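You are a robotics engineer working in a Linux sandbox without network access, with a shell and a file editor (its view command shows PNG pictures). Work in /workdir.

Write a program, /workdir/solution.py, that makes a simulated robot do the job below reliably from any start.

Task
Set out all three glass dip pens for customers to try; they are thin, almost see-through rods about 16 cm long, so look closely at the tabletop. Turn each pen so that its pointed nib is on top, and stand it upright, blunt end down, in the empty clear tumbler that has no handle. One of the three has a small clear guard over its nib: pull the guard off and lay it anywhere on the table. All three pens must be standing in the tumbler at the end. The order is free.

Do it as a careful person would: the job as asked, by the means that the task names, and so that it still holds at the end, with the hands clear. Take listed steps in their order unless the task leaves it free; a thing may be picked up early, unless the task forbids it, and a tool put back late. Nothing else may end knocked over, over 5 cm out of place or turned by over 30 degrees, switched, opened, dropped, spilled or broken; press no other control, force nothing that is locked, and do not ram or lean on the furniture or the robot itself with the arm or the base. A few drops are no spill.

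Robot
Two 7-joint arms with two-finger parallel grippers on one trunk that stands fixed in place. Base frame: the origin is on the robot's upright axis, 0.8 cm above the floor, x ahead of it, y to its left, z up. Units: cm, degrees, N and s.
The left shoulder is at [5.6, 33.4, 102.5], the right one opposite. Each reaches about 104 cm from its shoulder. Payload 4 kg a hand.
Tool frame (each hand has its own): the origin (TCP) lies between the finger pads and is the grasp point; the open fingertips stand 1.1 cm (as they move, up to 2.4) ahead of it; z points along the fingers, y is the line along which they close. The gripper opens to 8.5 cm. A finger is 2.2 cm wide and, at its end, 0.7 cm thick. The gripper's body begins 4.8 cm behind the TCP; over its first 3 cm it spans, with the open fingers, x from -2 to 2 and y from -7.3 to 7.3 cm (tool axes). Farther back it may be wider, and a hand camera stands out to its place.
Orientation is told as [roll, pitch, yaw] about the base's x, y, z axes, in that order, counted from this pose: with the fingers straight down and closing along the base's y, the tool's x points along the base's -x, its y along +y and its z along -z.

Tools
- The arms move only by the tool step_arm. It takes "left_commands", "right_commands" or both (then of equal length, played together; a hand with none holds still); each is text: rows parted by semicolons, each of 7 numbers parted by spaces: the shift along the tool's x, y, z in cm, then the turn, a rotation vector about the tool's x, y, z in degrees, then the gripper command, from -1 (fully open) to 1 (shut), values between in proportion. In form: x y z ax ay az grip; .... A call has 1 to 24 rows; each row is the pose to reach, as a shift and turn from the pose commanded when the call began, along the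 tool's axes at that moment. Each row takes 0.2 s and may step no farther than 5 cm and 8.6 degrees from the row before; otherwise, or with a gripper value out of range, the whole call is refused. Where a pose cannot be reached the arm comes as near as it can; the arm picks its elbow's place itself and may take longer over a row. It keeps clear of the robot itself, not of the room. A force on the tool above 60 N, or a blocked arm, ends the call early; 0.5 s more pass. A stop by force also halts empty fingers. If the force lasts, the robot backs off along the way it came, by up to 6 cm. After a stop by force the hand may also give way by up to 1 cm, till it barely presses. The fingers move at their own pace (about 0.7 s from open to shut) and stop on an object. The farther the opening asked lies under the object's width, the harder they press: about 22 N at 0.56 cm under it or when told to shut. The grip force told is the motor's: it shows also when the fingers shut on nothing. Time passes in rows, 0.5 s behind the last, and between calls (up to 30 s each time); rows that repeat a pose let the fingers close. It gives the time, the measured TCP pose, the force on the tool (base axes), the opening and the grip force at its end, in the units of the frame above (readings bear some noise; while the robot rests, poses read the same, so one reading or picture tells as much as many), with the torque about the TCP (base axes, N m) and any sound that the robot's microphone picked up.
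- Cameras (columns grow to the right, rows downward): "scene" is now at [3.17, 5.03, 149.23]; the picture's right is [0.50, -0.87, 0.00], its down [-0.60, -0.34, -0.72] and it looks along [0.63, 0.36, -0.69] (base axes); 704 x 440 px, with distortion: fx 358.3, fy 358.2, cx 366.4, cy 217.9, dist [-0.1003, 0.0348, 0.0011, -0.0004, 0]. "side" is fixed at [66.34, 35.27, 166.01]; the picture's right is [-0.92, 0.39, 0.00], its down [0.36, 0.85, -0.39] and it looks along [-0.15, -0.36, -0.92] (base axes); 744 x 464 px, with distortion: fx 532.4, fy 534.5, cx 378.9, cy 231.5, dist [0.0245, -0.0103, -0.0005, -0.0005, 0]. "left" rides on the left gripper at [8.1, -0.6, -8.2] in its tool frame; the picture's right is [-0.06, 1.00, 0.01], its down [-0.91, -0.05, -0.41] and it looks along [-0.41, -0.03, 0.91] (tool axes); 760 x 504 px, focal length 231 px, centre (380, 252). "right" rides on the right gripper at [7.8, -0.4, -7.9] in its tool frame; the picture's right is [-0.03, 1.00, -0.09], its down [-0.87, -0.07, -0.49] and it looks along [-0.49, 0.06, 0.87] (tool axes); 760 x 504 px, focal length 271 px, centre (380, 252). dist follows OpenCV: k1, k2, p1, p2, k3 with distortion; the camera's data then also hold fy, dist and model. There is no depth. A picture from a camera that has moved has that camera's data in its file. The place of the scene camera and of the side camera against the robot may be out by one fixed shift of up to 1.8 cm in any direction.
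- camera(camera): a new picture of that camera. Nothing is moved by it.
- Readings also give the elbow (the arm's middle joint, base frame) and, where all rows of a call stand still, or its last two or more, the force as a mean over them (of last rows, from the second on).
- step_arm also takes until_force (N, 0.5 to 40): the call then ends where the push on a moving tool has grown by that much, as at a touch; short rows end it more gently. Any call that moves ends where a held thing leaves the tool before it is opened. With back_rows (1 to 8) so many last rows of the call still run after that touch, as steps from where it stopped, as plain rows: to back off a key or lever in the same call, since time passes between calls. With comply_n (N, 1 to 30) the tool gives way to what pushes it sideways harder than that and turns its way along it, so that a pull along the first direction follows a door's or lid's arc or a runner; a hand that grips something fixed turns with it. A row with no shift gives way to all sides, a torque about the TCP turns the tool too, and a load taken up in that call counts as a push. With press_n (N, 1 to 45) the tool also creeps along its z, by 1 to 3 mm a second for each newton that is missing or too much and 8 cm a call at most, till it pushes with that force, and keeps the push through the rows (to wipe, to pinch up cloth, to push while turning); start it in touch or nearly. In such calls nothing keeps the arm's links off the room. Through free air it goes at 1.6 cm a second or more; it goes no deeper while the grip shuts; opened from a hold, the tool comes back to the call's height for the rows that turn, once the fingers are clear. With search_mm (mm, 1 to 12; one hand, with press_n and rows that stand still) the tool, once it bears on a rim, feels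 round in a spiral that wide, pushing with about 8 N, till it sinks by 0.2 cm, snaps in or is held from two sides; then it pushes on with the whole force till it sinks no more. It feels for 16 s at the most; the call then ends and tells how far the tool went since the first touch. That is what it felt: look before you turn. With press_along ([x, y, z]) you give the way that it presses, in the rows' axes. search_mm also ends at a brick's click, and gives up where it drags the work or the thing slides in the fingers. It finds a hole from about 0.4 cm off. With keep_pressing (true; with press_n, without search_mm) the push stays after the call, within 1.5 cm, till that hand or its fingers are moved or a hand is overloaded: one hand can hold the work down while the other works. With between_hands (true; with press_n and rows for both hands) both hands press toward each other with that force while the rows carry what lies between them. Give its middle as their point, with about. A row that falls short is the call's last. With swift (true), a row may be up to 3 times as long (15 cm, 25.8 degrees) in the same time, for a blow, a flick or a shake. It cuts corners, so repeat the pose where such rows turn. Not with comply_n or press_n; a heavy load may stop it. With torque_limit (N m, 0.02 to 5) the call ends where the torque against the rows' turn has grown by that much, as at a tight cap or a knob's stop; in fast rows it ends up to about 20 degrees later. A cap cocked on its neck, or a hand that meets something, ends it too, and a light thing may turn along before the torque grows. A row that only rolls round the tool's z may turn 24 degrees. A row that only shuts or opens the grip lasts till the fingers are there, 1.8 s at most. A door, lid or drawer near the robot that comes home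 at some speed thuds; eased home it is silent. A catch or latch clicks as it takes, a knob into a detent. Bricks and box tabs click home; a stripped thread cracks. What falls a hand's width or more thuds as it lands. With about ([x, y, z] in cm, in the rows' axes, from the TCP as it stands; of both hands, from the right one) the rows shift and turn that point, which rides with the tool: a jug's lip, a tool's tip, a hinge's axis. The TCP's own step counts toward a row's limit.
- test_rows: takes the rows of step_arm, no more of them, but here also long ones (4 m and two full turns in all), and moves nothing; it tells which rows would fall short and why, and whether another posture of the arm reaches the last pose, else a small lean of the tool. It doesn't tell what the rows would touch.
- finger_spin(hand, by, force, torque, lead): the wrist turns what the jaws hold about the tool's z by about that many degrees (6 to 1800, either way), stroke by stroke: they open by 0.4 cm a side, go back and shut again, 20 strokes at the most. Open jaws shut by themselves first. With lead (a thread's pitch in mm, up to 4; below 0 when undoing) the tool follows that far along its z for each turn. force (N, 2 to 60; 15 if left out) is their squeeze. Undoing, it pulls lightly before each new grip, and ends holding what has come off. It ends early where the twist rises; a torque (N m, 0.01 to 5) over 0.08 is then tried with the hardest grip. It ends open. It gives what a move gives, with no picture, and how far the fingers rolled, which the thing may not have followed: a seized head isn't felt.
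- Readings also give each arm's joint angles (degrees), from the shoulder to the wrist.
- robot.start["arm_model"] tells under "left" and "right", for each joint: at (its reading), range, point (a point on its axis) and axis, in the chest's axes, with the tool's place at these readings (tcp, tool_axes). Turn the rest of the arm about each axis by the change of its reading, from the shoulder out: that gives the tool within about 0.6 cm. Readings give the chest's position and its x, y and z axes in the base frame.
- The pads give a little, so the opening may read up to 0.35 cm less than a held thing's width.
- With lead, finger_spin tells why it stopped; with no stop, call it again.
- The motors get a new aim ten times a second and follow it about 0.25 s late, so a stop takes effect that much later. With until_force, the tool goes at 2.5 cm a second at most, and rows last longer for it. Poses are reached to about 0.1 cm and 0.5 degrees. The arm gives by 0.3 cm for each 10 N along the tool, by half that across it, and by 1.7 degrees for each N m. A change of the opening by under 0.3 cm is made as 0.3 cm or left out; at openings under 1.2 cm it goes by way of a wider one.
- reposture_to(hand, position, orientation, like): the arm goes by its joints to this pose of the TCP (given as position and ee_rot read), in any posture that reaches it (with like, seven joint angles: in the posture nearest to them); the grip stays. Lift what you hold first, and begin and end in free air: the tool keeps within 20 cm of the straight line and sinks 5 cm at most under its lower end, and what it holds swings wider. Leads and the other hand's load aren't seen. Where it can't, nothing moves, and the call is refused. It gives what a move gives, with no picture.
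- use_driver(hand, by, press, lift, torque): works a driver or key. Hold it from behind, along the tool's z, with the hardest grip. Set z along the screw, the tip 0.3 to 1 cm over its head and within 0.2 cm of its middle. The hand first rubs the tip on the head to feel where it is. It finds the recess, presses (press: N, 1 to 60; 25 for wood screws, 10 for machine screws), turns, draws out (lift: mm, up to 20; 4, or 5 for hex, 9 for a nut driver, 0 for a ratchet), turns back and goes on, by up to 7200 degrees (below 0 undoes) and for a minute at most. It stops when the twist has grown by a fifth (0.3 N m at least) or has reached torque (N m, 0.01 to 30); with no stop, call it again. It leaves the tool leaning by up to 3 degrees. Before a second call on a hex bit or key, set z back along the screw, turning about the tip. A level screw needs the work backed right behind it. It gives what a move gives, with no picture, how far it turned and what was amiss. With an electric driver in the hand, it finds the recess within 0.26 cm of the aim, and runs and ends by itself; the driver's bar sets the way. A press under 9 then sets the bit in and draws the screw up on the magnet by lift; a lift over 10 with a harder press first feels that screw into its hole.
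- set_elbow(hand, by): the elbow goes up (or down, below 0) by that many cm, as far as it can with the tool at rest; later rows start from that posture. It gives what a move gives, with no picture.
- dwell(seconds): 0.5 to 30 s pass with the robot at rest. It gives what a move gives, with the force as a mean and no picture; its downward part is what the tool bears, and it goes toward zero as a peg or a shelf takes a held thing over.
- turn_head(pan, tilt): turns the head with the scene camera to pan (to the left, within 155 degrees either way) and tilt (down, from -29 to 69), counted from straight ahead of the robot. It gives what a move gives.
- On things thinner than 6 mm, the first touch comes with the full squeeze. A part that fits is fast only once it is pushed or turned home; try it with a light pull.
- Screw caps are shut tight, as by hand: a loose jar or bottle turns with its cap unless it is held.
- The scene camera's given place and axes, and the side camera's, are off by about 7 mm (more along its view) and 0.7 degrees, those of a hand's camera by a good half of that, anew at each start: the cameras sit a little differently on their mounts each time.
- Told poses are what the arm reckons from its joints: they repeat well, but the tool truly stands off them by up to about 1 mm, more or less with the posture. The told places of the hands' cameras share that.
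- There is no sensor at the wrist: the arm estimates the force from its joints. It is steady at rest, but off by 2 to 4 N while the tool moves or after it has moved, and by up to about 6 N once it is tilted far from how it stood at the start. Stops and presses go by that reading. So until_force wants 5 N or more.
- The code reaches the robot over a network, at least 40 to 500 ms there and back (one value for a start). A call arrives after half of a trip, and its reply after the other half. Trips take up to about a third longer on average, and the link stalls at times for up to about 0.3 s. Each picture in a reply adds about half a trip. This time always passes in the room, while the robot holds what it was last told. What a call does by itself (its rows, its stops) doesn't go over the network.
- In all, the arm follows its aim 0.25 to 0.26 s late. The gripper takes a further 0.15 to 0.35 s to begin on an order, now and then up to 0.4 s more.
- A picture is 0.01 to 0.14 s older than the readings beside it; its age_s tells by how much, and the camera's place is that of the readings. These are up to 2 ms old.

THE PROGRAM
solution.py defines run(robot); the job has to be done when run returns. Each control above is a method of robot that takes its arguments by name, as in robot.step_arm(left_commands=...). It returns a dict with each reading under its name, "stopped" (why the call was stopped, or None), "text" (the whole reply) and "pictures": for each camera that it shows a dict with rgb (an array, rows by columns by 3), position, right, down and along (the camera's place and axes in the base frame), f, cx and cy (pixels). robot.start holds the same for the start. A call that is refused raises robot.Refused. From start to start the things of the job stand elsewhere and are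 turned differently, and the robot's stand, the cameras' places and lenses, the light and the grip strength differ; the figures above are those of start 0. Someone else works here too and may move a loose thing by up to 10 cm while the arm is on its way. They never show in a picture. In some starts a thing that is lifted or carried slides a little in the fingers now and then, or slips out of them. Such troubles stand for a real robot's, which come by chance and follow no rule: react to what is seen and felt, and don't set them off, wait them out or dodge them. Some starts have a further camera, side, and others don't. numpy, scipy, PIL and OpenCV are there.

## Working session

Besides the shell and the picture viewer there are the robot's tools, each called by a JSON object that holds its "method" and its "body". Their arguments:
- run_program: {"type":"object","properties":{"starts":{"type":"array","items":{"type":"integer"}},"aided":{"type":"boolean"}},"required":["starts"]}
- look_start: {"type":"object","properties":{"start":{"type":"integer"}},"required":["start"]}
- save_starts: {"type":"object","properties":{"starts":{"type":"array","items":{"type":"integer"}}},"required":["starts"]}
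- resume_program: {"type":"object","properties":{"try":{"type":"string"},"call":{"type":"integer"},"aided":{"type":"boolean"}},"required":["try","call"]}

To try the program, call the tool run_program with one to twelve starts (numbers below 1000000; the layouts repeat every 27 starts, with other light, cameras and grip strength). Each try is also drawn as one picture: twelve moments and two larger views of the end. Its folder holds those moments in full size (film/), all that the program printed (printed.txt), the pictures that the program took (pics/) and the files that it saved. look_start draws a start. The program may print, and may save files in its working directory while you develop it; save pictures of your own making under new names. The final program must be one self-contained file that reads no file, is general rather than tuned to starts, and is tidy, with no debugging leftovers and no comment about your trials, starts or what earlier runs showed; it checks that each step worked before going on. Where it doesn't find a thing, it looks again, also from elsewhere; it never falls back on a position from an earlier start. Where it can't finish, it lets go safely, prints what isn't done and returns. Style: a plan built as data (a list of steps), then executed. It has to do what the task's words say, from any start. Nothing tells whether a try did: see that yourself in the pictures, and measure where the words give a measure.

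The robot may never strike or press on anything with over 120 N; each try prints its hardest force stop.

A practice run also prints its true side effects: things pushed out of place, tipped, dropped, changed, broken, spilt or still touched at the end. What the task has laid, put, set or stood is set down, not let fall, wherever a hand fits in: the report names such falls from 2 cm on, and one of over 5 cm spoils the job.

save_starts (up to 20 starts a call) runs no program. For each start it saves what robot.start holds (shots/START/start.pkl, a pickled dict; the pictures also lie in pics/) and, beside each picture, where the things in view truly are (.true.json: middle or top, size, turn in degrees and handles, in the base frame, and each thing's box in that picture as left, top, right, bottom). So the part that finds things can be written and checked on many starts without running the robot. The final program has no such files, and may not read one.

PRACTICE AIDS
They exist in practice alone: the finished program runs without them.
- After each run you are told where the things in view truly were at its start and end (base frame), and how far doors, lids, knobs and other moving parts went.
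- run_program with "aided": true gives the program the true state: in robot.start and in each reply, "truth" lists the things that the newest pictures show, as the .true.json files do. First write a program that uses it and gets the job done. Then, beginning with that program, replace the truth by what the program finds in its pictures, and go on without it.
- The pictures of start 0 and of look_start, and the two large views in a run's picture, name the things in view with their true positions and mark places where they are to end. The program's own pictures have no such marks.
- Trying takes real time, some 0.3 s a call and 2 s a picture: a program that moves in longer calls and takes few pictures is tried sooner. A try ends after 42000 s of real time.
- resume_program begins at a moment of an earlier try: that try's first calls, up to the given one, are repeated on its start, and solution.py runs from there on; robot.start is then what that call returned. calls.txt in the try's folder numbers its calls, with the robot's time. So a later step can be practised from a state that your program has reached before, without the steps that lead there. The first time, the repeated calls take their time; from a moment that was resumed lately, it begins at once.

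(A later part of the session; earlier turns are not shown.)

```bash
cd /workdir && ls dev runs && cat dev/s1_geo.py dev/s2_see.py
```

```text
dev:
a1.py
a2.py
build.sh
e1.py
e2.py
e3.py
e4.py
e5.py
ev.py
last_solution.py
lib0.py
old_s1.py
old_s2.py
p0.py
s1_geo.py
s2_see.py
s3_move.py
s4_world.py
s5_job.py
show.py
t0.py
t1.py
t2.py
t3.py
t4.py
t5.py
t6.py
t7.py
t8.py
t9.py
tail.py

runs:
002_start1
003_start1
004_start1
005_start1
006_start0
006_start2
006_start3
007_start0
008_start0
009_start0
010_start0
011_start2
011_start3
011_start4
011_start5
011_start6
011_start7
012_start0
013_start1
013_start10
013_start11
013_start12
013_start13
013_start14
013_start15
013_start16
013_start8
013_start9
014_start1
014_start13
014_start3
"""Stand three glass dip pens, nib up, in the tumbler, and take the nib guard off.

The left hand picks a pen up and holds it out. The right hand pulls the guard off, if
there is one, and lays it down; then it takes the pen by its bulb and stands it in the
tumbler. All things are found with the hand cameras. Units: cm, degrees, N.
"""
from copy import copy
from dataclasses import dataclass, replace
from itertools import combinations, product

import cv2
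import numpy as np
from numpy.linalg import norm
from scipy import ndimage, optimize
from scipy.spatial.distance import cdist
from scipy.spatial.transform import Rotation

AHEAD, LEFT, UP = np.eye(3)

# The robot.
SIDE = {"left": 1, "right": -1}
OTHER = {"left": "right", "right": "left"}
FINGERS_DOWN = np.diag([-1.0, 1.0, -1.0])
SHOULDER = {hand: np.array([6.0, 33.0 * side, 102.5]) for hand, side in SIDE.items()}
UPPER_ARM, FOREARM, WRIST_TO_TCP = 42.1, 31.4, 31.0
REACH = UPPER_ARM + FOREARM - 1.3
EYE = np.array([8.0, 0.0, -8.0])
PAD_TIP, PAD_HALF_WIDTH = 2.4, 1.1
FULL_OPENING, OPEN, SHUT = 8.5, 2.5, 0.0

# The things. Places on a pen are counted from its blunt end, the butt; an outline
# gives the radius at such places.
PEN_COUNT = 3
PEN_LENGTH, BULB, GUARD_START, GUARD_END = 15.8, 11.3, 14.2, 16.4
SHAFT = [(0, 0.17), (9, 0.42), (11.1, 0.55), (12.2, 0.4), (13.7, 0.45)]
OUTLINE = {"pen": np.array(SHAFT + [(14.5, 0.35), (PEN_LENGTH, 0.0)]),
           "guarded pen": np.array(SHAFT + [(GUARD_END, 0.42)]),
           "guard": np.array([(GUARD_START, 0.43), (GUARD_END, 0.43)])}
LYING_BUTT_HEIGHT, LYING_SLOPE = 0.17, 0.033
RIM_RADIUS, RIM_HEIGHT, TUMBLER_DEPTH = 3.35, 8.4, 7.2


# ---------------------------------------------------------------- geometry

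def unit(vector):
    return vector / (norm(vector, axis=-1, keepdims=True) + 1e-12)


def turn(rotation_vector):
    return Rotation.from_rotvec(rotation_vector, degrees=True).as_matrix()


def angle_between(first, second):
    return np.degrees(np.arccos(np.clip(unit(first) @ unit(second), -1, 1)))


def heading(degrees):
    """The level unit vector (or vectors) at this bearing."""
    angle = np.radians(degrees)
    return np.stack([np.cos(angle), np.sin(angle), 0 * angle], -1)


def bearing(vector):
    return np.degrees(np.arctan2(vector[1], vector[0]))


def circle(radius, step):
    return radius * heading(np.arange(0, 360, step))


def attitude(yaw, tilt=0.0, roll=0.0):
    """Tool axes; with tilt above 0 the fingers point toward the camera's side."""
    return Rotation.from_euler("xyz", [roll, tilt, yaw], degrees=True).as_matrix() @ FINGERS_DOWN


def frame(axis, back):
    """Axes with x along a rod and z as near to `back` as can be."""
    side = unit(np.cross(back, axis))
    return np.column_stack([axis, side, np.cross(axis, side)])


@dataclass(eq=False)
class Pose:
    place: np.ndarray
    axes: np.ndarray

    @classmethod
    def putting(cls, tool_point, place, axes):
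        """The pose with these axes that puts a point of the tool at a place."""
        return cls(place - axes @ tool_point, axes)

    def carry(self, points):
        return self.place + points @ self.axes.T

    def inverse(self):
        return Pose(-self.place @ self.axes, self.axes.T)

    def shifted(self, shift):
        return Pose(self.place + shift, self.axes)


@dataclass(eq=False)
class Rod:
    """A pen, a guarded pen or the guard alone, and how well pictures bear it out."""
    butt: np.ndarray
    axis: np.ndarray
    kind: str = "pen"
    evidence: float = 0.0
    match: float = 0.0

    def at(self, along):
        return self.butt + np.multiply.outer(along, self.axis)

    def along(self, point):
        return (point - self.butt) @ self.axis

    def middle(self):
        return self.at(OUTLINE[self.kind][[0, -1], 0].mean())

    def carried(self, pose):
        return replace(self, butt=pose.carry(self.butt), axis=pose.axes @ self.axis)

    def balls(self):
        outline = OUTLINE[self.kind]
        along = np.linspace(outline[0, 0], outline[-1, 0], 28)
        return np.column_stack([self.at(along), np.interp(along, *outline.T).clip(0.25)])


def lying_pen(middle, yaw, table_height):
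    axis = unit(heading(yaw) + UP * LYING_SLOPE)
    butt = middle[:2] - axis[:2] * PEN_LENGTH / 2
    return Rod(np.append(butt, table_height + LYING_BUTT_HEIGHT), axis)


def holding(load, rod, back):
    """The pose that brings a load (in the tool frame) to `rod`, the hand toward `back`."""
    axes = frame(rod.axis, back) @ frame(load.axis, -UP).T
    return Pose.putting(load.butt, rod.butt, axes)


def lowest_pad_corner(pose):
    corners = np.array([[PAD_HALF_WIDTH, 0, PAD_TIP], [-PAD_HALF_WIDTH, 0, PAD_TIP]])
    return pose.carry(corners)[:, 2].min()


def gripper_balls(opening):
    """Balls (x, y, z, radius) in the tool frame that cover the fingers and their links."""
    h = opening / 2
    quarter = [(0.55, h + 0.35, 1.8, 0.75), (0.55, h + 0.5, 0.5, 0.85), (0, h + 0.8, -1.0, 1.4),
               (0.9, h + 1.0, -2.8, 1.3), (0, h + 2.4, -3.0, 1.6), (0, 0.8 * h + 3.4, -4.6, 1.7),
               (0, 0.5 * h + 4.4, -6.4, 1.7), (0, 5.0, -8.3, 1.7), (0, 0.5 * h + 1.3, -5.2, 2.2),
               (0, 2.0, -8.0, 2.8)]
    return np.array(sorted({(x * i, y * j, z, r) for x, y, z, r in quarter
                            for i in (-1, 1) for j in (-1, 1)}))


def hand_balls(opening):
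    """The gripper with its camera and the wrist."""
    cameras = [(8.3, 0, -9.2, 2.9), (5, 0, -10, 2.0), (5, 2.5, -16.5, 3.0), (5, -2.5, -16.5, 3.0)]
    wrist = [(0, 0, -z, 4.6) for z in (12.5, 16, 20, 24)] + [(0, 0, -30, 6.5)]
    return np.vstack([gripper_balls(opening), cameras, wrist])


def placed(balls, pose):
    return np.column_stack([pose.carry(balls[:, :3]), balls[:, 3]])


def bottom(balls):
    return np.min(balls[:, 2] - balls[:, 3])


def gaps(balls, others):
    """Each ball's gap to the nearest of the others."""
    distances = cdist(balls[:, :3], others[:, :3]) - others[:, 3]
    return distances.min(1, initial=np.inf) - balls[:, 3]


def balls_of(rods):
    return np.vstack([np.empty((0, 4))] + [rod.balls() for rod in rods])


def climb(score, start, steps):
    """Pattern search for a maximum; score rates many rows of parameters at once."""
    best = np.array(start, float)
    moves = np.array(list(product((0, -1, 1), repeat=len(best)))) * np.array(steps)
    for scale in (1, 0.5, 0.25, 0.125):
        for _ in range(15):
            choice = np.argmax(score(best + moves * scale))
            best = best + moves[choice] * scale
            if choice == 0:
                break
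    return best


# ---------------------------------------------------------------- seeing

CELL = 0.2
MAP_CORNER = np.array([42.0, -62.0])
MAP = np.stack(np.mgrid[:300, :600], -1) * CELL + MAP_CORNER
HALO = 2.1  # pixels by which sparkle spreads beyond a thing's outline
GOOD_RIM, GOOD_PEN = 0.3, 0.2


def blur(image, sigma):
    return cv2.GaussianBlur(image, (0, 0), sigma)


def disc(radius):
    return cv2.getStructuringElement(cv2.MORPH_ELLIPSE, (2 * radius + 1,) * 2)


def mean_of_seen(values, axis=0, least=1):
    """The mean without the hidden (NaN) values; fewer than `least` seen ones count less."""
    return np.nansum(values, axis) / np.maximum(np.isfinite(values).sum(axis), least)


def read_pixels(image, pixels):
    grid = np.float32(pixels).reshape(len(pixels), -1, 2)
    values = cv2.remap(image, grid, None, cv2.INTER_LINEAR, borderValue=np.nan)
    return values.reshape(pixels.shape[:-1])


def read_map(values, points):
    """A map's values under these points."""
    cells = np.int32(np.round((points[..., :2] - MAP_CORNER) / CELL))
    cells = np.clip(cells, 0, np.array(values.shape) - 1)
    return values[cells[..., 0], cells[..., 1]]


def map_points(height, stride=1):
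    cells = MAP[::stride, ::stride]
    return np.dstack([cells, np.full(cells.shape[:2], height)])


def map_distance(points):
    return cdist(MAP.reshape(-1, 2), points[:, :2]).min(1).reshape(MAP.shape[:2])


class Camera:
    """A picture's camera, corrected by a shift and a turn on its mount."""

    def __init__(self, picture, mount):
        told = np.array([picture[name] for name in ("right", "down", "along")], float)
        self.axes = turn(mount[3:]) @ told
        self.eye = picture["position"] + mount[:3] @ told
        self.focal = picture["f"]
        self.centre = np.array([picture["cx"], picture["cy"]]) - 0.5

    def project(self, points):
        local = (points - self.eye) @ self.axes.T
        return self.centre + self.focal * local[..., :2] / np.maximum(local[..., 2:], 0.5)

    def rays(self, pixels):
        return unit((pixels - self.centre) / self.focal @ self.axes[:2] + self.axes[2])


def ray_misses(first, second, first_pixels, second_pixels):
    """By how many pixels the rays through matched points miss each other."""
    base = second.eye - first.eye
    rays = second.rays(second_pixels)
    normal, other_normal = np.cross(base, first.rays(first_pixels)), np.cross(base, rays)
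    spread = np.sqrt(np.sum(normal ** 2 + other_normal ** 2, 1)) + 1e-9
    return first.focal * np.sum(normal * rays, 1) / spread


def calibrate(pictures):
    """The correction of a hand camera's mount that makes its pictures agree."""
    mount = np.zeros(6)
    sift = cv2.SIFT_create(1500, contrastThreshold=0.02, enable_precise_upscale=True)
    features = [sift.detectAndCompute(np.uint8(np.mean(p["rgb"], 2)), None) for p in pictures]
    usable = [i for i, (points, _) in enumerate(features) if len(points) > 10]
    pairs = []
    for i, j in combinations(usable, 2):
        rivals = cv2.BFMatcher().knnMatch(features[i][1], features[j][1], k=2)
        matches = [best for best, second in rivals if best.distance < 0.75 * second.distance]
        here = np.reshape([features[i][0][m.queryIdx].pt for m in matches], (-1, 2))
        there = np.reshape([features[j][0][m.trainIdx].pt for m in matches], (-1, 2))
        miss = ray_misses(Camera(pictures[i], mount), Camera(pictures[j], mount), here, there)
        keep = (abs(miss) < 12) & (norm(here - there, axis=1) > 8)
        pairs.append((i, j, here[keep], there[keep]))

    def misses(trial):
        cameras = [Camera(picture, trial) for picture in pictures]
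        return np.concatenate([ray_misses(cameras[i], cameras[j], here, there)
                               for i, j, here, there in pairs] + [0.7 * trial])

    for tolerance in (3, 1, 0.4):
        mount = optimize.least_squares(misses, mount, loss="cauchy", f_scale=tolerance).x
    return mount


class View(Camera):
    """A picture as two maps from 0 to 1, with NaN where something is in the way.

    `sparkle` is fine detail above the picture's grain, which glass has and the table
    has not; `lines` marks thin dark lines such as the tumbler's rim.
    """

    def __init__(self, picture, mount):
        super().__init__(picture, mount)
        rgb = np.asarray(picture["rgb"], np.float32)
        self.grey = blur(rgb.mean(2), 0.7)
        energy = np.sqrt(blur((self.grey - blur(rgb.mean(2), 1.5)) ** 2, 1.2)) + 1e-3
        unclipped = rgb.max(2) <= max(249, np.percentile(rgb.max(2), 30))
        grain = max(float(np.percentile(energy[unclipped], 30)), 0.45)
        level = np.maximum(1.3 * grain, 0.17 * cv2.dilate(energy, disc(4)))
        sparkle = np.clip(np.log(energy / level) / 1.1, 0, 1)
        self.sparkle = cv2.morphologyEx(sparkle, cv2.MORPH_CLOSE, disc(2))
        dark = cv2.morphologyEx(np.log(self.grey + 20), cv2.MORPH_BLACKHAT, disc(5))
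        self.lines = np.clip((dark - 0.03) / 0.2, 0, 1)

    def sample(self, image, points):
        return read_pixels(image, self.project(points))

    def without(self, bodies):
        """This view with some convex bodies, each a set of points, blanked out."""
        mask = np.zeros(self.grey.shape, np.uint8)
        for points in bodies:
            cv2.fillConvexPoly(mask, cv2.convexHull(np.int32(self.project(points).round())), 1)
        view = copy(self)
        view.sparkle = np.where(mask, np.float32("nan"), self.sparkle)
        view.lines = np.where(mask, np.float32("nan"), self.lines)
        return view

    def without_balls(self, balls, margin=0.25):
        ahead = balls[(balls[:, :3] - self.eye) @ self.axes[2] > 0.8 * balls[:, 3]]
        sphere = np.vstack([circle(np.cos(a), 30) + UP * np.sin(a)
                            for a in np.linspace(-1.3, 1.3, 7)])
        return self.without(ball[:3] + sphere * (ball[3] + margin) for ball in ahead)

    def without_tumbler(self, rim, standing):
        ring = rim + circle(RIM_RADIUS + 0.6, 15)
        view = self.without([np.vstack([ring, ring - UP * RIM_HEIGHT])])
        return view.without_balls(balls_of(standing), 0.6)


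def find_table_height(views):
    """The height of the level plane on which the views' detail coincides best."""
    crisp = [v.sparkle - blur(np.nan_to_num(v.sparkle), 8) for v in views]

    def agreement(height):
        layers = np.nan_to_num([v.sample(c, map_points(height, 3)) for v, c in zip(views, crisp)])
        return np.sum(layers.sum(0) ** 2 - (layers ** 2).sum(0))

    rough = max(np.arange(72, 88, 0.8), key=agreement)
    return max(rough + np.arange(-0.7, 0.8, 0.1), key=agreement) - 0.1


def find_rim(views, height):
    """The middle of the tumbler's rim, a thin dark ring at this height, or None."""
    around = circle(1, 5)

    def match(rings):
        radii = rings[:, 2, None, None, None] + np.array([0, -0.55, 0.55])[:, None, None]
        points = (rings * [1, 1, 0] + UP * height)[:, None, None] + radii * around
        values = np.concatenate([view.sample(view.lines, points) for view in views], -1)
        return mean_of_seen(values[:, 0] - values[:, 1:].mean(1), 1, least=0.7 * len(around))

    layers = [view.sample(view.lines, map_points(height)) for view in views]
    off_ring = np.hypot(*np.mgrid[-24:25, -24:25]) * CELL - RIM_RADIUS
    narrow, wide = (np.exp(-0.5 * (off_ring / sigma) ** 2) for sigma in (0.15, 0.45))
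    scores = cv2.filter2D(mean_of_seen(layers, least=len(views) / 3), -1,
                          narrow / narrow.sum() - wide / wide.sum())
    scores[scores < ndimage.maximum_filter(scores, 9)] = -np.inf
    places = MAP.reshape(-1, 2)[np.argsort(-scores, axis=None)[:3]]
    rings = np.array([climb(match, [*place, RIM_RADIUS], [0.15, 0.15, 0.05]) for place in places])
    matches = match(rings) * (abs(rings[:, 2] / RIM_RADIUS - 1) < 0.12)
    return np.append(rings[np.argmax(matches), :2], height) if matches.max() > GOOD_RIM else None


def outline_score(views, butts, axes, kind, spacing=0.2):
    """For many poses of a rod: the evidence that sparkle fills just its outline, and the
    most that this could be, given what is hidden."""
    outline = OUTLINE[kind]
    along = np.pad(np.linspace(0, outline[-1, 0], round(PEN_LENGTH / spacing)), 1, "edge")
    radius = np.interp(along, *outline.T)[:, None]
    spine = butts[:, None] + along[:, None] * axes[:, None]
    evidence = most = 0
    for view in views:
        centre = view.project(spine)
        flank = view.project(spine + radius * unit(np.cross(axes, butts - view.eye))[:, None])
        ahead = unit(centre[:, -1:] - centre[:, :1])
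        aside = ahead[..., ::-1] * [1, -1]
        width = abs(np.sum((flank - centre) * aside, 2)) + HALO
        centre[:, [0, -1]] += ahead * [[-HALO], [HALO]]
        length = norm(np.diff(centre, axis=1), axis=2)
        centre, width = ((rows[:, 1:] + rows[:, :-1]) / 2 for rows in (centre, width))
        across = width[..., None] * [-0.8, -0.4, 0, 0.4, 0.8, -1, 1] + [0, 0, 0, 0, 0, -3, 3]
        values = read_pixels(view.sparkle, centre[:, :, None] + across[..., None] * aside[:, None])
        gain = values[..., :5].mean(2) - 0.4 - 0.5 * np.nan_to_num(values[..., 5:]).mean(2)
        area = 2 * width * length * (20 / view.focal) ** 2
        evidence = evidence + np.nansum(gain * area, 1)
        most = most + 0.6 * np.sum(np.isfinite(gain) * area, 1)
    return evidence, most


def fit_rod(views, rod, freedoms, starts=None, stiffness=0.0):
    """The rod moved onto its picture. Each freedom is a pair of shifts, of butt and tip.

    The result's match runs from -0.7 (bare table) to 1.
    """
    freedoms = np.array(freedoms)

    def poses(rows):
        butts = rod.butt + rows @ freedoms[:, 0]
        return butts, unit(rod.at(PEN_LENGTH) + rows @ freedoms[:, 1] - butts)

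    def score(rows):
        return outline_score(views, *poses(rows), rod.kind)[0] - np.sum(stiffness * rows ** 2, 1)

    starts = np.zeros((1, len(freedoms))) if starts is None else np.array(list(starts), float)
    butts, axes = poses(climb(score, starts[np.argmax(score(starts))], 0.24)[None])
    (evidence,), (most,) = outline_score(views, butts, axes, rod.kind)
    return Rod(butts[0], axes[0], rod.kind, evidence, evidence / max(most, 1.5))


def best_fit(rods):
    return max(rods, key=lambda rod: rod.evidence)


def fit_lying_pen(views, middle, yaw, table_height):
    """The pen that lies about there: either way round, with or without the guard."""
    ahead, aside = heading(yaw), heading(yaw + 90)
    freedoms = [(ahead, ahead), (aside, 0 * aside), (0 * aside, aside)]
    starts = list(product(np.arange(-2, 2.1, 0.5), (-0.4, 0, 0.4), (-0.4, 0, 0.4)))
    guesses = [replace(lying_pen(middle, yaw + way, table_height), kind=kind)
               for way in (0, 180) for kind in ("pen", "guarded pen")]
    return best_fit(fit_rod(views, guess, freedoms, starts) for guess in guesses)


def fit_held_pen(views, pen, pose):
    """Where a pen held by a hand at this pose is now: it may have slid or swung."""
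    grip, closing = pen.along(pose.carry(UP * PAD_TIP / 2)), pose.axes[:, 1]
    normal = unit(np.cross(pen.axis, closing))
    swing = np.array([[-grip], [PEN_LENGTH - grip]]) / 10
    freedoms = [(pen.axis, pen.axis), swing * normal, (normal, normal), swing * closing]
    starts = product(np.arange(-3, 3.1, 0.5), np.arange(-9, 9.1, 0.3), [0], [0])
    return fit_rod(views, pen, freedoms, starts, np.array([0.1, 0.05, 4.0, 1.0]))


def find_standing_pens(views, rim, most):
    """The pens that have their butt in the tumbler and lean on its rim."""
    ring = np.pad(rim + circle(RIM_RADIUS, 4), [(0, 0), (0, 1)])
    views = [view.without_balls(ring, 0.45) for view in views]
    feet = np.vstack([circle(2.7, 15), circle(1.8, 24), circle(0.8, 60)])
    rests = circle(RIM_RADIUS - 0.65, 5)
    butts = np.repeat(rim + feet - UP * TUMBLER_DEPTH, len(rests), 0)
    axes = unit(np.tile(rim + rests, (len(feet), 1)) - butts)
    freedoms = [pair for way in (AHEAD, LEFT) for pair in ((way, 0 * way), (0 * way, way))]
    pens = []
    while len(pens) < most:
        best = np.argmax(outline_score(views, butts, axes, "pen", spacing=0.6)[0])
        pen = fit_rod(views, Rod(butts[best], axes[best]), freedoms)
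        if pen.match < GOOD_PEN:
            break
        pens.append(pen)
        views = [view.without_balls(pen.balls()) for view in views]
    return pens


def ripple(views, pen):
    """How much a lying pen's picture changes along it, against across it. The twisted
    shaft gives much, a plain straight edge little."""
    aside = unit(np.cross(UP, pen.axis))
    points = pen.at(np.arange(2, 14, 0.1))[:, None] + np.arange(-0.6, 0.61, 0.1)[:, None] * aside
    patches = [v.sample(v.grey, points) + 0 * v.sample(v.sparkle, points) for v in views]
    along, across = (mean_of_seen(np.gradient(patches, axis=axis) ** 2, (0, 2)) for axis in (1, 2))
    return np.median(np.sqrt(along[across > 0] / across[across > 0])) if across.any() else 0.0


class Table:
    """Maps of the table top, in cm, and the pens that lie on it, the likeliest first.

    `inward` is the distance behind the front edge, `room` that to the nearest thing or
    edge, pens and tumbler aside, and `off_clutter` that to the nearest larger thing.
    """

    def __init__(self, views, height, rim):
        layers = np.array([view.sample(view.sparkle, map_points(height + 0.3)) for view in views])
        sparkle = np.float32(mean_of_seen(layers))
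        self.inward = self.distance_from_edge(sparkle)
        known = np.isfinite(layers).any(0) | (map_distance(rim[None]) < 12)
        patches, _ = ndimage.label(known & (self.inward > 0) & (blur(sparkle, 1) < 0.4))
        bare = patches == 1 + np.argmax(np.bincount(patches.ravel(), minlength=2)[1:])
        self.pens = self.find_pens(views, height, sparkle * (self.inward > 0.7), bare)
        if self.pens:
            bare |= (map_distance(balls_of(self.pens)) < 1.6) & (self.inward > 0)
        self.room = ndimage.distance_transform_edt(ndimage.binary_closing(bare, disc(2))) * CELL
        heaps, _ = ndimage.label(~bare & (self.inward > 1.5))
        clutter = (heaps > 0) & (np.bincount(heaps.ravel())[heaps] * CELL ** 2 > 40)
        self.off_clutter = CELL * (ndimage.distance_transform_edt(~clutter)
                                   - ndimage.distance_transform_edt(clutter))

    @staticmethod
    def distance_from_edge(sparkle):
        """The front edge is the longest line with bare top behind it."""
        lines = []
        for yaw in np.arange(-20, 20.1, 0.5):
            bins = np.int32(MAP @ heading(yaw)[:2] / CELL).ravel()
            profile = np.bincount(bins, sparkle.ravel()) / np.maximum(np.bincount(bins), 400)
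            drop = profile[:-8] - profile[8:]
            lines.append((drop.max(), yaw, (np.argmax(drop) + 0.5) * CELL))
        _, yaw, offset = max(lines)
        return MAP @ heading(yaw)[:2] - offset

    @staticmethod
    def find_pens(views, height, sparkle, bare):
        """Pen-long streaks of sparkle on the bare top that have a pen's shape and ripple."""
        offsets = np.stack(np.mgrid[-42:43, -42:43], -1) * CELL
        yaws = np.arange(0, 180, 3)
        busy = np.maximum(sparkle, np.float32(0.5) * ~bare)
        streaks = []
        for yaw in yaws:
            along, across = offsets @ heading(yaw)[:2], offsets @ heading(yaw + 90)[:2]
            core, flanks = (np.exp(-0.5 * ((abs(across) - aside) / 0.2) ** 2)
                            * (abs(along) < PEN_LENGTH / 2) for aside in (0, 1.3))
            streaks.append(cv2.filter2D(sparkle, -1, core / core.sum())
                           - cv2.filter2D(busy, -1, flanks / flanks.sum()))
        strength = np.max(streaks, 0) * ndimage.binary_dilation(bare, disc(7))
        direction = yaws[np.argmax(streaks, 0)]
        found = []
        for _ in range(2 * PEN_COUNT):
            cell = np.unravel_index(np.argmax(strength), strength.shape)
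            pen = fit_lying_pen(views, MAP[cell], direction[cell], height)
            likeness = strength[cell] + min(ripple(views, pen), 0.35) + min(pen.match, 0.3)
            strength[map_distance(np.vstack([pen.balls()[:, :2], MAP[cell]])) < 1.0] = 0
            if likeness > 1.13 and pen.match > GOOD_PEN:
                found.append((likeness, pen))
                views = [view.without_balls(pen.balls()) for view in views]
        return [pen for _, pen in sorted(found, key=lambda entry: -entry[0])]
```

```bash
cd /workdir && cat dev/s3_move.py dev/s4_world.py
```

```text
# ---------------------------------------------------------------- moving

MOST_ROWS, ROW_LENGTH, ROW_TURN = 24, 2.8, 7.0
EMPTY_WIDTH = 0.15


class Trouble(Exception):
    """A step didn't work."""


def to_angles(hand, axes):
    """Tool axes as a swing (two numbers) and a yaw that keeps off the wrist's end stop."""
    *_, z, w = Rotation.from_matrix(axes @ FINGERS_DOWN).as_quat()
    yaw = SIDE[hand] * ((SIDE[hand] * 2 * np.degrees(np.arctan2(z, w)) + 40) % 360 - 40)
    swing = Rotation.from_matrix(axes @ FINGERS_DOWN @ turn(-yaw * UP)).as_rotvec(degrees=True)
    return np.append(swing[:2], yaw)


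def from_angles(angles):
    return turn(angles * [1, 1, 0]) @ turn(angles * UP) @ FINGERS_DOWN


def steps_between(hand, start, goal, length=ROW_LENGTH):
    """Poses a row apart that follow the start and end at the goal."""
    first, last = to_angles(hand, start.axes), to_angles(hand, goal.axes)
    shift = goal.place - start.place
    count = int(np.ceil(max(norm(shift) / length, norm(last - first) / ROW_TURN) - 1e-3))
    return [Pose(start.place + shift * share, from_angles(first + (last - first) * share))
            for share in np.linspace(0, 1, count + 1)[1:]]


def shoulder_to_wrist(hand, pose):
    return pose.carry(-WRIST_TO_TCP * UP) - SHOULDER[hand]


def reach_to_spare(hand, pose):
    """How far a pose is inside the arm's range, elbow up; 5 degrees count as 1 cm."""
    arm = shoulder_to_wrist(hand, pose)
    span = norm(arm)
    if not 30 < span < REACH:
        return min(REACH - span, span - 30)
    along = (span ** 2 + FOREARM ** 2 - UPPER_ARM ** 2) / (2 * span)
    forearm = frame(unit(arm), UP) @ [along, 0, -np.sqrt(FOREARM ** 2 - along ** 2)] @ pose.axes
    bend, twist = angle_between(forearm, UP), angle_between(forearm * [1, 1, 0], -AHEAD)
    return min(REACH - span, (114 - bend) / 5, (bend - 12) / 5, (twist - 10) / 5)


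def into_reach(hand, pose):
    """The pose, drawn level toward the shoulder if it is too far out."""
    arm = shoulder_to_wrist(hand, pose)
    level = arm * [1, 1, 0]
    excess = norm(level) - np.sqrt(max(REACH ** 2 - arm[2] ** 2, 0))
    return pose.shifted(-unit(level) * max(excess, 0))


class Arms:
    """The arms' readings, what each hand holds (in its tool frame), and plain moves."""

    def __init__(self, robot):
        self.robot = robot
        self.readings = dict(robot.start)
        self.opening = dict.fromkeys(SIDE, FULL_OPENING)
        self.load = dict.fromkeys(SIDE)
        self.mount = {}

    def pose(self, hand):
        return Pose(np.array(self.readings[f"{hand}_position"], float),
                    attitude(*self.readings[f"{hand}_ee_rot"][::-1]))

    def width(self, hand):
        return self.readings[f"{hand}_grip_width"]

    def held(self, hand):
        return self.load[hand].carried(self.pose(hand))

    def shape(self, hand):
        """Balls in the tool frame that cover a hand and its load."""
        return np.vstack([hand_balls(self.width(hand)), balls_of(filter(None, [self.load[hand]]))])

    def reposture(self, hand):
        side = SIDE[hand]
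        self.readings.update(self.robot.reposture_to(
            hand=hand, position=[48, 24 * side, 112], orientation=[0, 0, 15 * side],
            like=[10, 15, 0, 75, 0, 90, 150]))

    def send(self, hand, poses, **options):
        """One call of step_arm. Tells whether it ended at a touch that was asked for."""
        now = self.pose(hand)
        grip = 1 - 2 * self.opening[hand] / FULL_OPENING
        rows = [[*((pose.place - now.place) @ now.axes),
                 *Rotation.from_matrix(now.axes.T @ pose.axes).as_rotvec(degrees=True), grip]
                for pose in poses]
        commands = "; ".join(" ".join(f"{number:.3f}" for number in row) for row in rows)
        reply = self.robot.step_arm(**{f"{hand}_commands": commands}, **options)
        self.readings.update(reply)
        for holder, load in self.load.items():
            if load and self.width(holder) < EMPTY_WIDTH:
                self.load[holder] = None
                raise Trouble(f"the {load.kind} slipped out of the {holder} hand")
        if reply["stopped"] and "as was asked" not in reply["stopped"]:
            raise Trouble(reply["stopped"])
        now = self.pose(hand)
        miss = norm(now.carry(10 * np.eye(3)) - poses[-1].carry(10 * np.eye(3)), axis=1).max()
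        if miss > 1.0 and not reply["stopped"]:
            raise Trouble(f"the {hand} hand fell {miss:.1f} cm short")
        return bool(reply["stopped"])

    def move(self, hand, *goals, row_length=ROW_LENGTH, **options):
        """Go straight from goal to goal. Tells whether a touch ended the move."""
        path = [self.pose(hand)]
        for goal in goals:
            path += steps_between(hand, path[-1], goal, row_length)
        path = path[1:] + path[-1:]
        return any(self.send(hand, path[first:first + MOST_ROWS], **options)
                   for first in range(0, len(path), MOST_ROWS))

    def shift(self, hand, shift, **options):
        return self.move(hand, self.pose(hand).shifted(shift), **options)

    def feel(self, hand, shift):
        """Creep on until something is touched, and ease off it."""
        touched = self.shift(hand, shift, row_length=0.15, until_force=5.5)
        if touched:
            self.shift(hand, -0.12 * unit(shift))
        return touched

    def grip(self, hand, opening):
        self.opening[hand] = opening
        self.send(hand, [self.pose(hand)])

    def take(self, hand, rod):
        """Shut on a rod, which the pads centre between them."""
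        self.grip(hand, SHUT)
        if self.width(hand) < EMPTY_WIDTH:
            raise Trouble(f"the {hand} hand missed the {rod.kind}")
        load = rod.carried(self.pose(hand).inverse())
        self.load[hand] = Rod(load.butt * [1, 0, 1], unit(load.axis * [1, 0, 1]), rod.kind)

    def release(self, hand, opening=OPEN):
        self.load[hand] = None
        self.grip(hand, opening)

    def picture(self, hand):
        """A hand camera's picture, and the balls that cover the hands in it."""
        other = OTHER[hand]
        return (self.robot.camera(camera=hand)["pictures"][hand],
                np.vstack([placed(gripper_balls(self.width(hand)), self.pose(hand)),
                           placed(hand_balls(self.width(other)), self.pose(other))]))

    def view(self, hand):
        picture, hands = self.picture(hand)
        return View(picture, self.mount[hand]).without_balls(hands)


# ---------------------------------------------------------------- choosing poses

WANTED_GAP, CLUTTER_HEIGHT, RELEASE_OPENING = 2.5, 8.0, 3.0
ENTRY = TUMBLER_DEPTH + 3.5  # how far a pen is pushed along itself into the tumbler


@dataclass(frozen=True)
class Hold:
    """How the right hand takes a pen from the nib's side: the place on the pen, the
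    point of the tool that goes there, and the fingers' tilt toward the butt."""
    along: float
    tool_point: tuple
    tilt: float

    def on(self, pen, back):
        axes = frame(pen.axis, back) @ attitude(0, self.tilt)
        return Pose.putting(self.tool_point, pen.at(self.along), axes)


GUARD_HOLD = Hold(15.45, (-0.4, 0, 1.8), 45)
BULB_HOLD = Hold(BULB, (0, 0, 1.2), 58)


@dataclass(eq=False)
class Grasp:
    hand: str
    pose: Pose
    opening: float

    def hover(self, height):
        """Above the grasp and a little behind it, so that the camera sees the pen."""
        ahead = unit(self.pose.axes[:, 0] * [1, 1, 0])
        return into_reach(self.hand, self.pose.shifted(height * UP - 0.3 * height * ahead))


def shortage(value, wanted):
    return np.maximum(wanted - value, 0)


def hands_fit(load):
    """Whether the right hand has room at the bulb of a pen that the left holds so."""
    right = placed(hand_balls(OPEN), BULB_HOLD.on(load, -UP))
    return gaps(right, hand_balls(OPEN)).min() > 0


class World:
    """What is known about the table, and the choice of poses that keep clear of it all."""

    def __init__(self, arms):
        self.arms = arms
        self.height = self.rim = self.table = self.guard = None
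        self.lying, self.standing = [], []
        self.variety = 0.0
        self.random = np.random.default_rng(0)

    def cheapest(self, what, options, penalty):
        """The best of (cost, option) pairs once penalty(option), never negative, is added.

        `variety` blurs the costs, so that a second attempt needn't repeat the first.
        """
        blurred = [(cost + self.variety * self.random.random(), option) for cost, option in options]
        best, least = None, np.inf
        for cost, option in sorted(blurred, key=lambda pair: pair[0]):
            if cost >= least:
                break
            total = cost + penalty(option)
            if total < least:
                best, least = option, total
        if best is None:
            raise Trouble(f"found no clear {what}")
        return best

    def tumbler_gaps(self, balls):
        """Each ball's gap to the tumbler and the pens in it."""
        offset = balls[:, :3] - self.rim
        outside = shortage(RIM_RADIUS + 0.2, norm(offset[:, :2], axis=1))
        glass = np.hypot(outside, offset[:, 2].clip(0)) - balls[:, 3]
        return np.minimum(glass, gaps(balls, balls_of(self.standing)))

    def low_things(self):
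        return balls_of(filter(None, self.lying + [self.guard]))

    def crowding(self, balls, others):
        """The least gap to the tumbler and `others`, and a penalty for all that is near."""
        hard = np.minimum(self.tumbler_gaps(balls), gaps(balls, others)).min()
        above = balls[:, 2] - self.height - CLUTTER_HEIGHT
        clutter = np.min(np.maximum(read_map(self.table.off_clutter, balls), above) - balls[:, 3])
        low = gaps(balls, self.low_things()).min()
        return hard, 4 * shortage(hard, WANTED_GAP) ** 2 + 4 * shortage(clutter, 1.5) + 15 * shortage(low, 1.0)

    def awkwardness(self, hand, poses, shape, others=balls_of([])):
        """A penalty for the worst of these poses; infinite if one is out of reach or hits."""
        spare = min(reach_to_spare(hand, pose) for pose in poses)
        if spare < -0.01:
            return np.inf
        body = np.vstack([placed(shape[shape[:, 3] > 1], pose) for pose in poses])
        gap, penalty = self.crowding(np.vstack([placed(shape, pose) for pose in poses]), others)
        if gap < 0.1 or bottom(body) < self.height + 0.5:
            return np.inf
        return penalty + shortage(spare, 3)

    def other_hand(self, hand):
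        return placed(self.arms.shape(OTHER[hand]), self.arms.pose(OTHER[hand]))

    def route(self, hand, goal, lowest, graze=np.inf):
        """Poses that lead up, across (perhaps in a bow) and down to the goal.

        `lowest` is the least height on the way across, `graze` the penalty for a touch.
        """
        start, shape, others = self.arms.pose(hand), self.arms.shape(hand), self.other_hand(hand)
        direct = [start] + steps_between(hand, start, goal)
        heights = [bottom(placed(shape, pose)) - self.height for pose in direct]
        arch = np.sin(np.linspace(0, np.pi, len(direct)))
        allowed = min(0.2, self.crowding(placed(shape, start), others)[0]) - 0.2

        def path(floor, bow):
            across = [into_reach(hand, pose.shifted(bow * share * AHEAD + shortage(height, floor) * UP))
                      for pose, share, height in zip(direct, arch, heights)]
            return steps_between(hand, start, across[0]) + across + steps_between(hand, across[-1], goal)

        def penalty(option):
            total = 0
            for pose in path(*option):
                gap, crowding = self.crowding(placed(shape, pose), others)
                total += crowding + 5 * shortage(reach_to_spare(hand, pose), 0)
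                if gap < allowed:
                    total += graze
                if self.arms.load[hand]:
                    middle = pose.carry(self.arms.load[hand].middle())
                    total += shortage(read_map(self.table.inward, middle), 3)
            return total

        options = [(rise + abs(bow) / 2, (lowest + rise, bow))
                   for rise, bow in product(range(0, 25, 4), (0, -6, 6, -12, 12))]
        return path(*self.cheapest(f"way for the {hand} hand", options, penalty))

    def spots(self, spacing):
        """Places on the bare table, well behind its edge."""
        points = map_points(self.height, round(spacing / CELL)).reshape(-1, 3)
        roomy = (read_map(self.table.room, points) > 3) & (read_map(self.table.inward, points) > 5)
        return points[roomy]

    def backdrop(self, eye, points):
        """The share of these points that don't have bare table behind them, seen from an eye."""
        rays = unit(points - eye)
        lengths = (points[:, 2] - self.height) / np.maximum(-rays[:, 2], 0.1)
        trail = points + np.multiply.outer(np.linspace(0.1, 1, 8), lengths[:, None] * rays)
        balls = np.pad(trail.reshape(-1, 3), [(0, 0), (0, 1)])
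        things = np.minimum(self.tumbler_gaps(balls), gaps(balls, self.low_things()))
        blocked = things.reshape(trail.shape[:2]).min(0) < 1.2
        return np.mean(blocked | (read_map(self.table.room, trail[-1]) < 1.2))

    def viewpoint(self, hand, target, fault, others, lowest=3.0):
        """A pose from which the camera sees a target, with the least fault(eye)."""
        side, shape, options = SIDE[hand], self.arms.shape(hand), []
        for yaw, tilt, roll in product((30, 60, 90, 120), (-20, 0, 25, 50), (0, -30)):
            axes = attitude(yaw * side, tilt, roll * side)
            for distance, aside in product((17, 24, 32, 42), (-0.6, -0.3, 0, 0.3, 0.6)):
                pose = Pose.putting(EYE + distance * unit(np.array([-0.15, aside, 1])), target, axes)
                detour = norm(pose.place - self.arms.pose(hand).place) / 30
                options.append((fault(pose.carry(EYE)) + abs(aside) + detour, pose))
        return self.cheapest("place to look from", options,
                             lambda pose: self.awkwardness(hand, [pose], shape, others)
                             + 20 * shortage(bottom(placed(shape, pose)) - self.height, lowest))

    def side_viewpoint(self, hand, free_part, others):
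        """A pose for a square look at the free part of the pen in the other hand."""
        holder, pen = self.arms.pose(OTHER[hand]), self.arms.held(OTHER[hand])
        points = pen.at(np.linspace(*free_part, 6))
        target, holder_balls = points.mean(0), placed(hand_balls(1), holder)

        def fault(eye):
            sight = np.pad(np.linspace(target, eye, 12), [(0, 0), (0, 1)])
            hidden = gaps(sight, holder_balls).min() < 1
            squareness = abs(unit(eye - target) @ holder.axes[:, 1])
            return (30 * shortage(squareness, 0.65) + 10 * self.backdrop(eye, points) + 30 * hidden
                    + 5 * abs(unit(eye - target) @ pen.axis) + norm(eye - target) / 4)

        return self.viewpoint(hand, target, fault, others)

    def grasp(self, pen, hands):
        """How to pick a lying pen up: if possible so that the right hand can take it over."""
        options = []
        for hand, along, lean, facing, opening in product(
                hands, (6, 4.5, 3, 8, 11), (25, 35, 12, -10, -30), (1, -1), (OPEN, 1.7)):
            tilt = lean * facing
            axes = attitude(bearing(-facing * pen.axis), tilt)
            pose = Pose.putting([-0.6 * np.sign(tilt), 0, 2.2], pen.at(along), axes)
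            pose = pose.shifted(UP * (self.height - lowest_pad_corner(pose)))
            direct = hand == "left" and hands_fit(pen.carried(pose.inverse()))
            cost = abs(along - 6) + abs(lean - 25) / 8 + 3 * (facing < 0) + 4 * (OPEN - opening)
            options.append((cost + 25 * (not direct), Grasp(hand, pose, opening)))
        return self.cheapest("grasp", options, lambda grasp: self.awkwardness(
            grasp.hand, [grasp.pose, grasp.hover(4), grasp.hover(10)], hand_balls(grasp.opening)))

    def meeting_pose(self):
        """Where the left hand holds its pen out: low over bare table, nib to the right."""
        load, shape, start = self.arms.load["left"], self.arms.shape("left"), self.arms.pose("left")
        open_hand, waiting_hand = hand_balls(OPEN), self.other_hand("left")

        def pose_for(spot, height, yaw, pitch, roll):
            axes = turn(yaw * UP) @ turn(-pitch * LEFT) @ turn(roll * AHEAD)
            pen = Rod(spot + UP * height - heading(yaw) * PEN_LENGTH / 2, axes[:, 0])
            return holding(load, pen, axes[:, 2])

        def penalty(option):
            left = pose_for(*option)
            pen, back = load.carried(left), -left.axes[:, 2]
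            total = self.awkwardness("left", [left, left.shifted(5 * back)], shape, waiting_hand)
            if total == np.inf:
                return total
            right = [BULB_HOLD.on(pen, back), GUARD_HOLD.on(pen, back).shifted(4 * pen.axis)]
            right.append(right[0].shifted(8 * pen.axis))
            nib = pen.at(np.linspace(9, 18, 7))
            return (total + self.awkwardness("right", right, open_hand)
                    + 25 * self.backdrop(left.carry(EYE), nib))

        options = [(1.5 * height + abs(yaw + 90) / 12 + pitch / 5 + roll / 8 + norm(spot - start.place) / 8,
                    (spot, height, yaw, pitch, roll))
                   for spot in self.spots(4) if abs(spot[1]) < 36
                   for height, yaw, pitch, roll in product((3, 7, 12, 17), (-90, -115, -65), (0, 18), (0, 25))]
        return pose_for(*self.cheapest("place for the hands to meet", options, penalty))

    def resting_pose(self, hand):
        """A pose with the hand's load just above a free place on the table."""
        load, shape, start = self.arms.load[hand], self.arms.shape(hand), self.arms.pose(hand)
        others, things = self.other_hand(hand), self.low_things()
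        aim = start.place - 6 * LEFT if load.kind == "guard" else start.place * [1, 0, 1] + 12 * LEFT

        def pose_for(spot, yaw, pitch):
            rod = replace(load, butt=spot, axis=turn(yaw * UP) @ turn(-pitch * LEFT) @ AHEAD)
            pose = holding(load, rod, UP).shifted(spot - rod.middle())
            return pose.shifted(UP * (self.height + 0.7 - bottom(placed(shape, pose))))

        def penalty(option):
            pose = pose_for(*option)
            balls = load.carried(pose).balls()
            room = min(read_map(self.table.room, balls).min() - 3, gaps(balls, things).min(),
                       self.tumbler_gaps(balls).min() - 3)
            return self.awkwardness(hand, [pose], shape, others) + 3 * shortage(room, 4)

        options = [(norm((spot - aim)[:2]) / 5 + abs(yaw + 90) / 20 + abs(pitch), (spot, yaw, pitch))
                   for spot in self.spots(4)
                   for yaw, pitch in product(range(-270, 90, 30), (0, 20, -20, 40))]
        return pose_for(*self.cheapest("place on the table", options, penalty))

    def insertion(self):
        """How the right hand's pen is to stand in the tumbler, and the side for the hand."""
        load, standing = self.arms.load["right"], balls_of(self.standing)
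        shape, start = hand_balls(RELEASE_OPENING), to_angles("right", self.arms.pose("right").axes)
        floor, options = self.rim - TUMBLER_DEPTH * UP, []
        for foot, rest in product(np.vstack([0 * UP, circle(1, 45), circle(1.9, 30)]), circle(1.9, 20)):
            pen = Rod(floor + foot, unit(self.rim + rest - floor - foot))
            gap = gaps(pen.balls(), standing).min()
            later_nib = np.append(self.rim + unit(rest - foot + 0.01 * rest) * 7, 0)
            in_the_way = shortage(gaps(later_nib[None], balls_of(self.lying))[0], 22)
            cost = (30 * shortage(gap, 0.7) + shortage(angle_between(pen.axis, UP), 22) / 4
                    + in_the_way / 2 + 2 * abs(np.cross(unit(rest), foot)[2]))
            options += [(cost, (pen, back)) for back in circle(1, 30)]

        def penalty(option):
            pen, back = option
            goal = holding(load, pen, back)
            way = [goal.shifted(pen.axis * ENTRY * share) for share in (0, 0.25, 0.5, 1)]
            return self.awkwardness("right", way, shape) + norm(to_angles("right", goal.axes) - start) / 30

        return self.cheapest("way into the tumbler", options, penalty)
```

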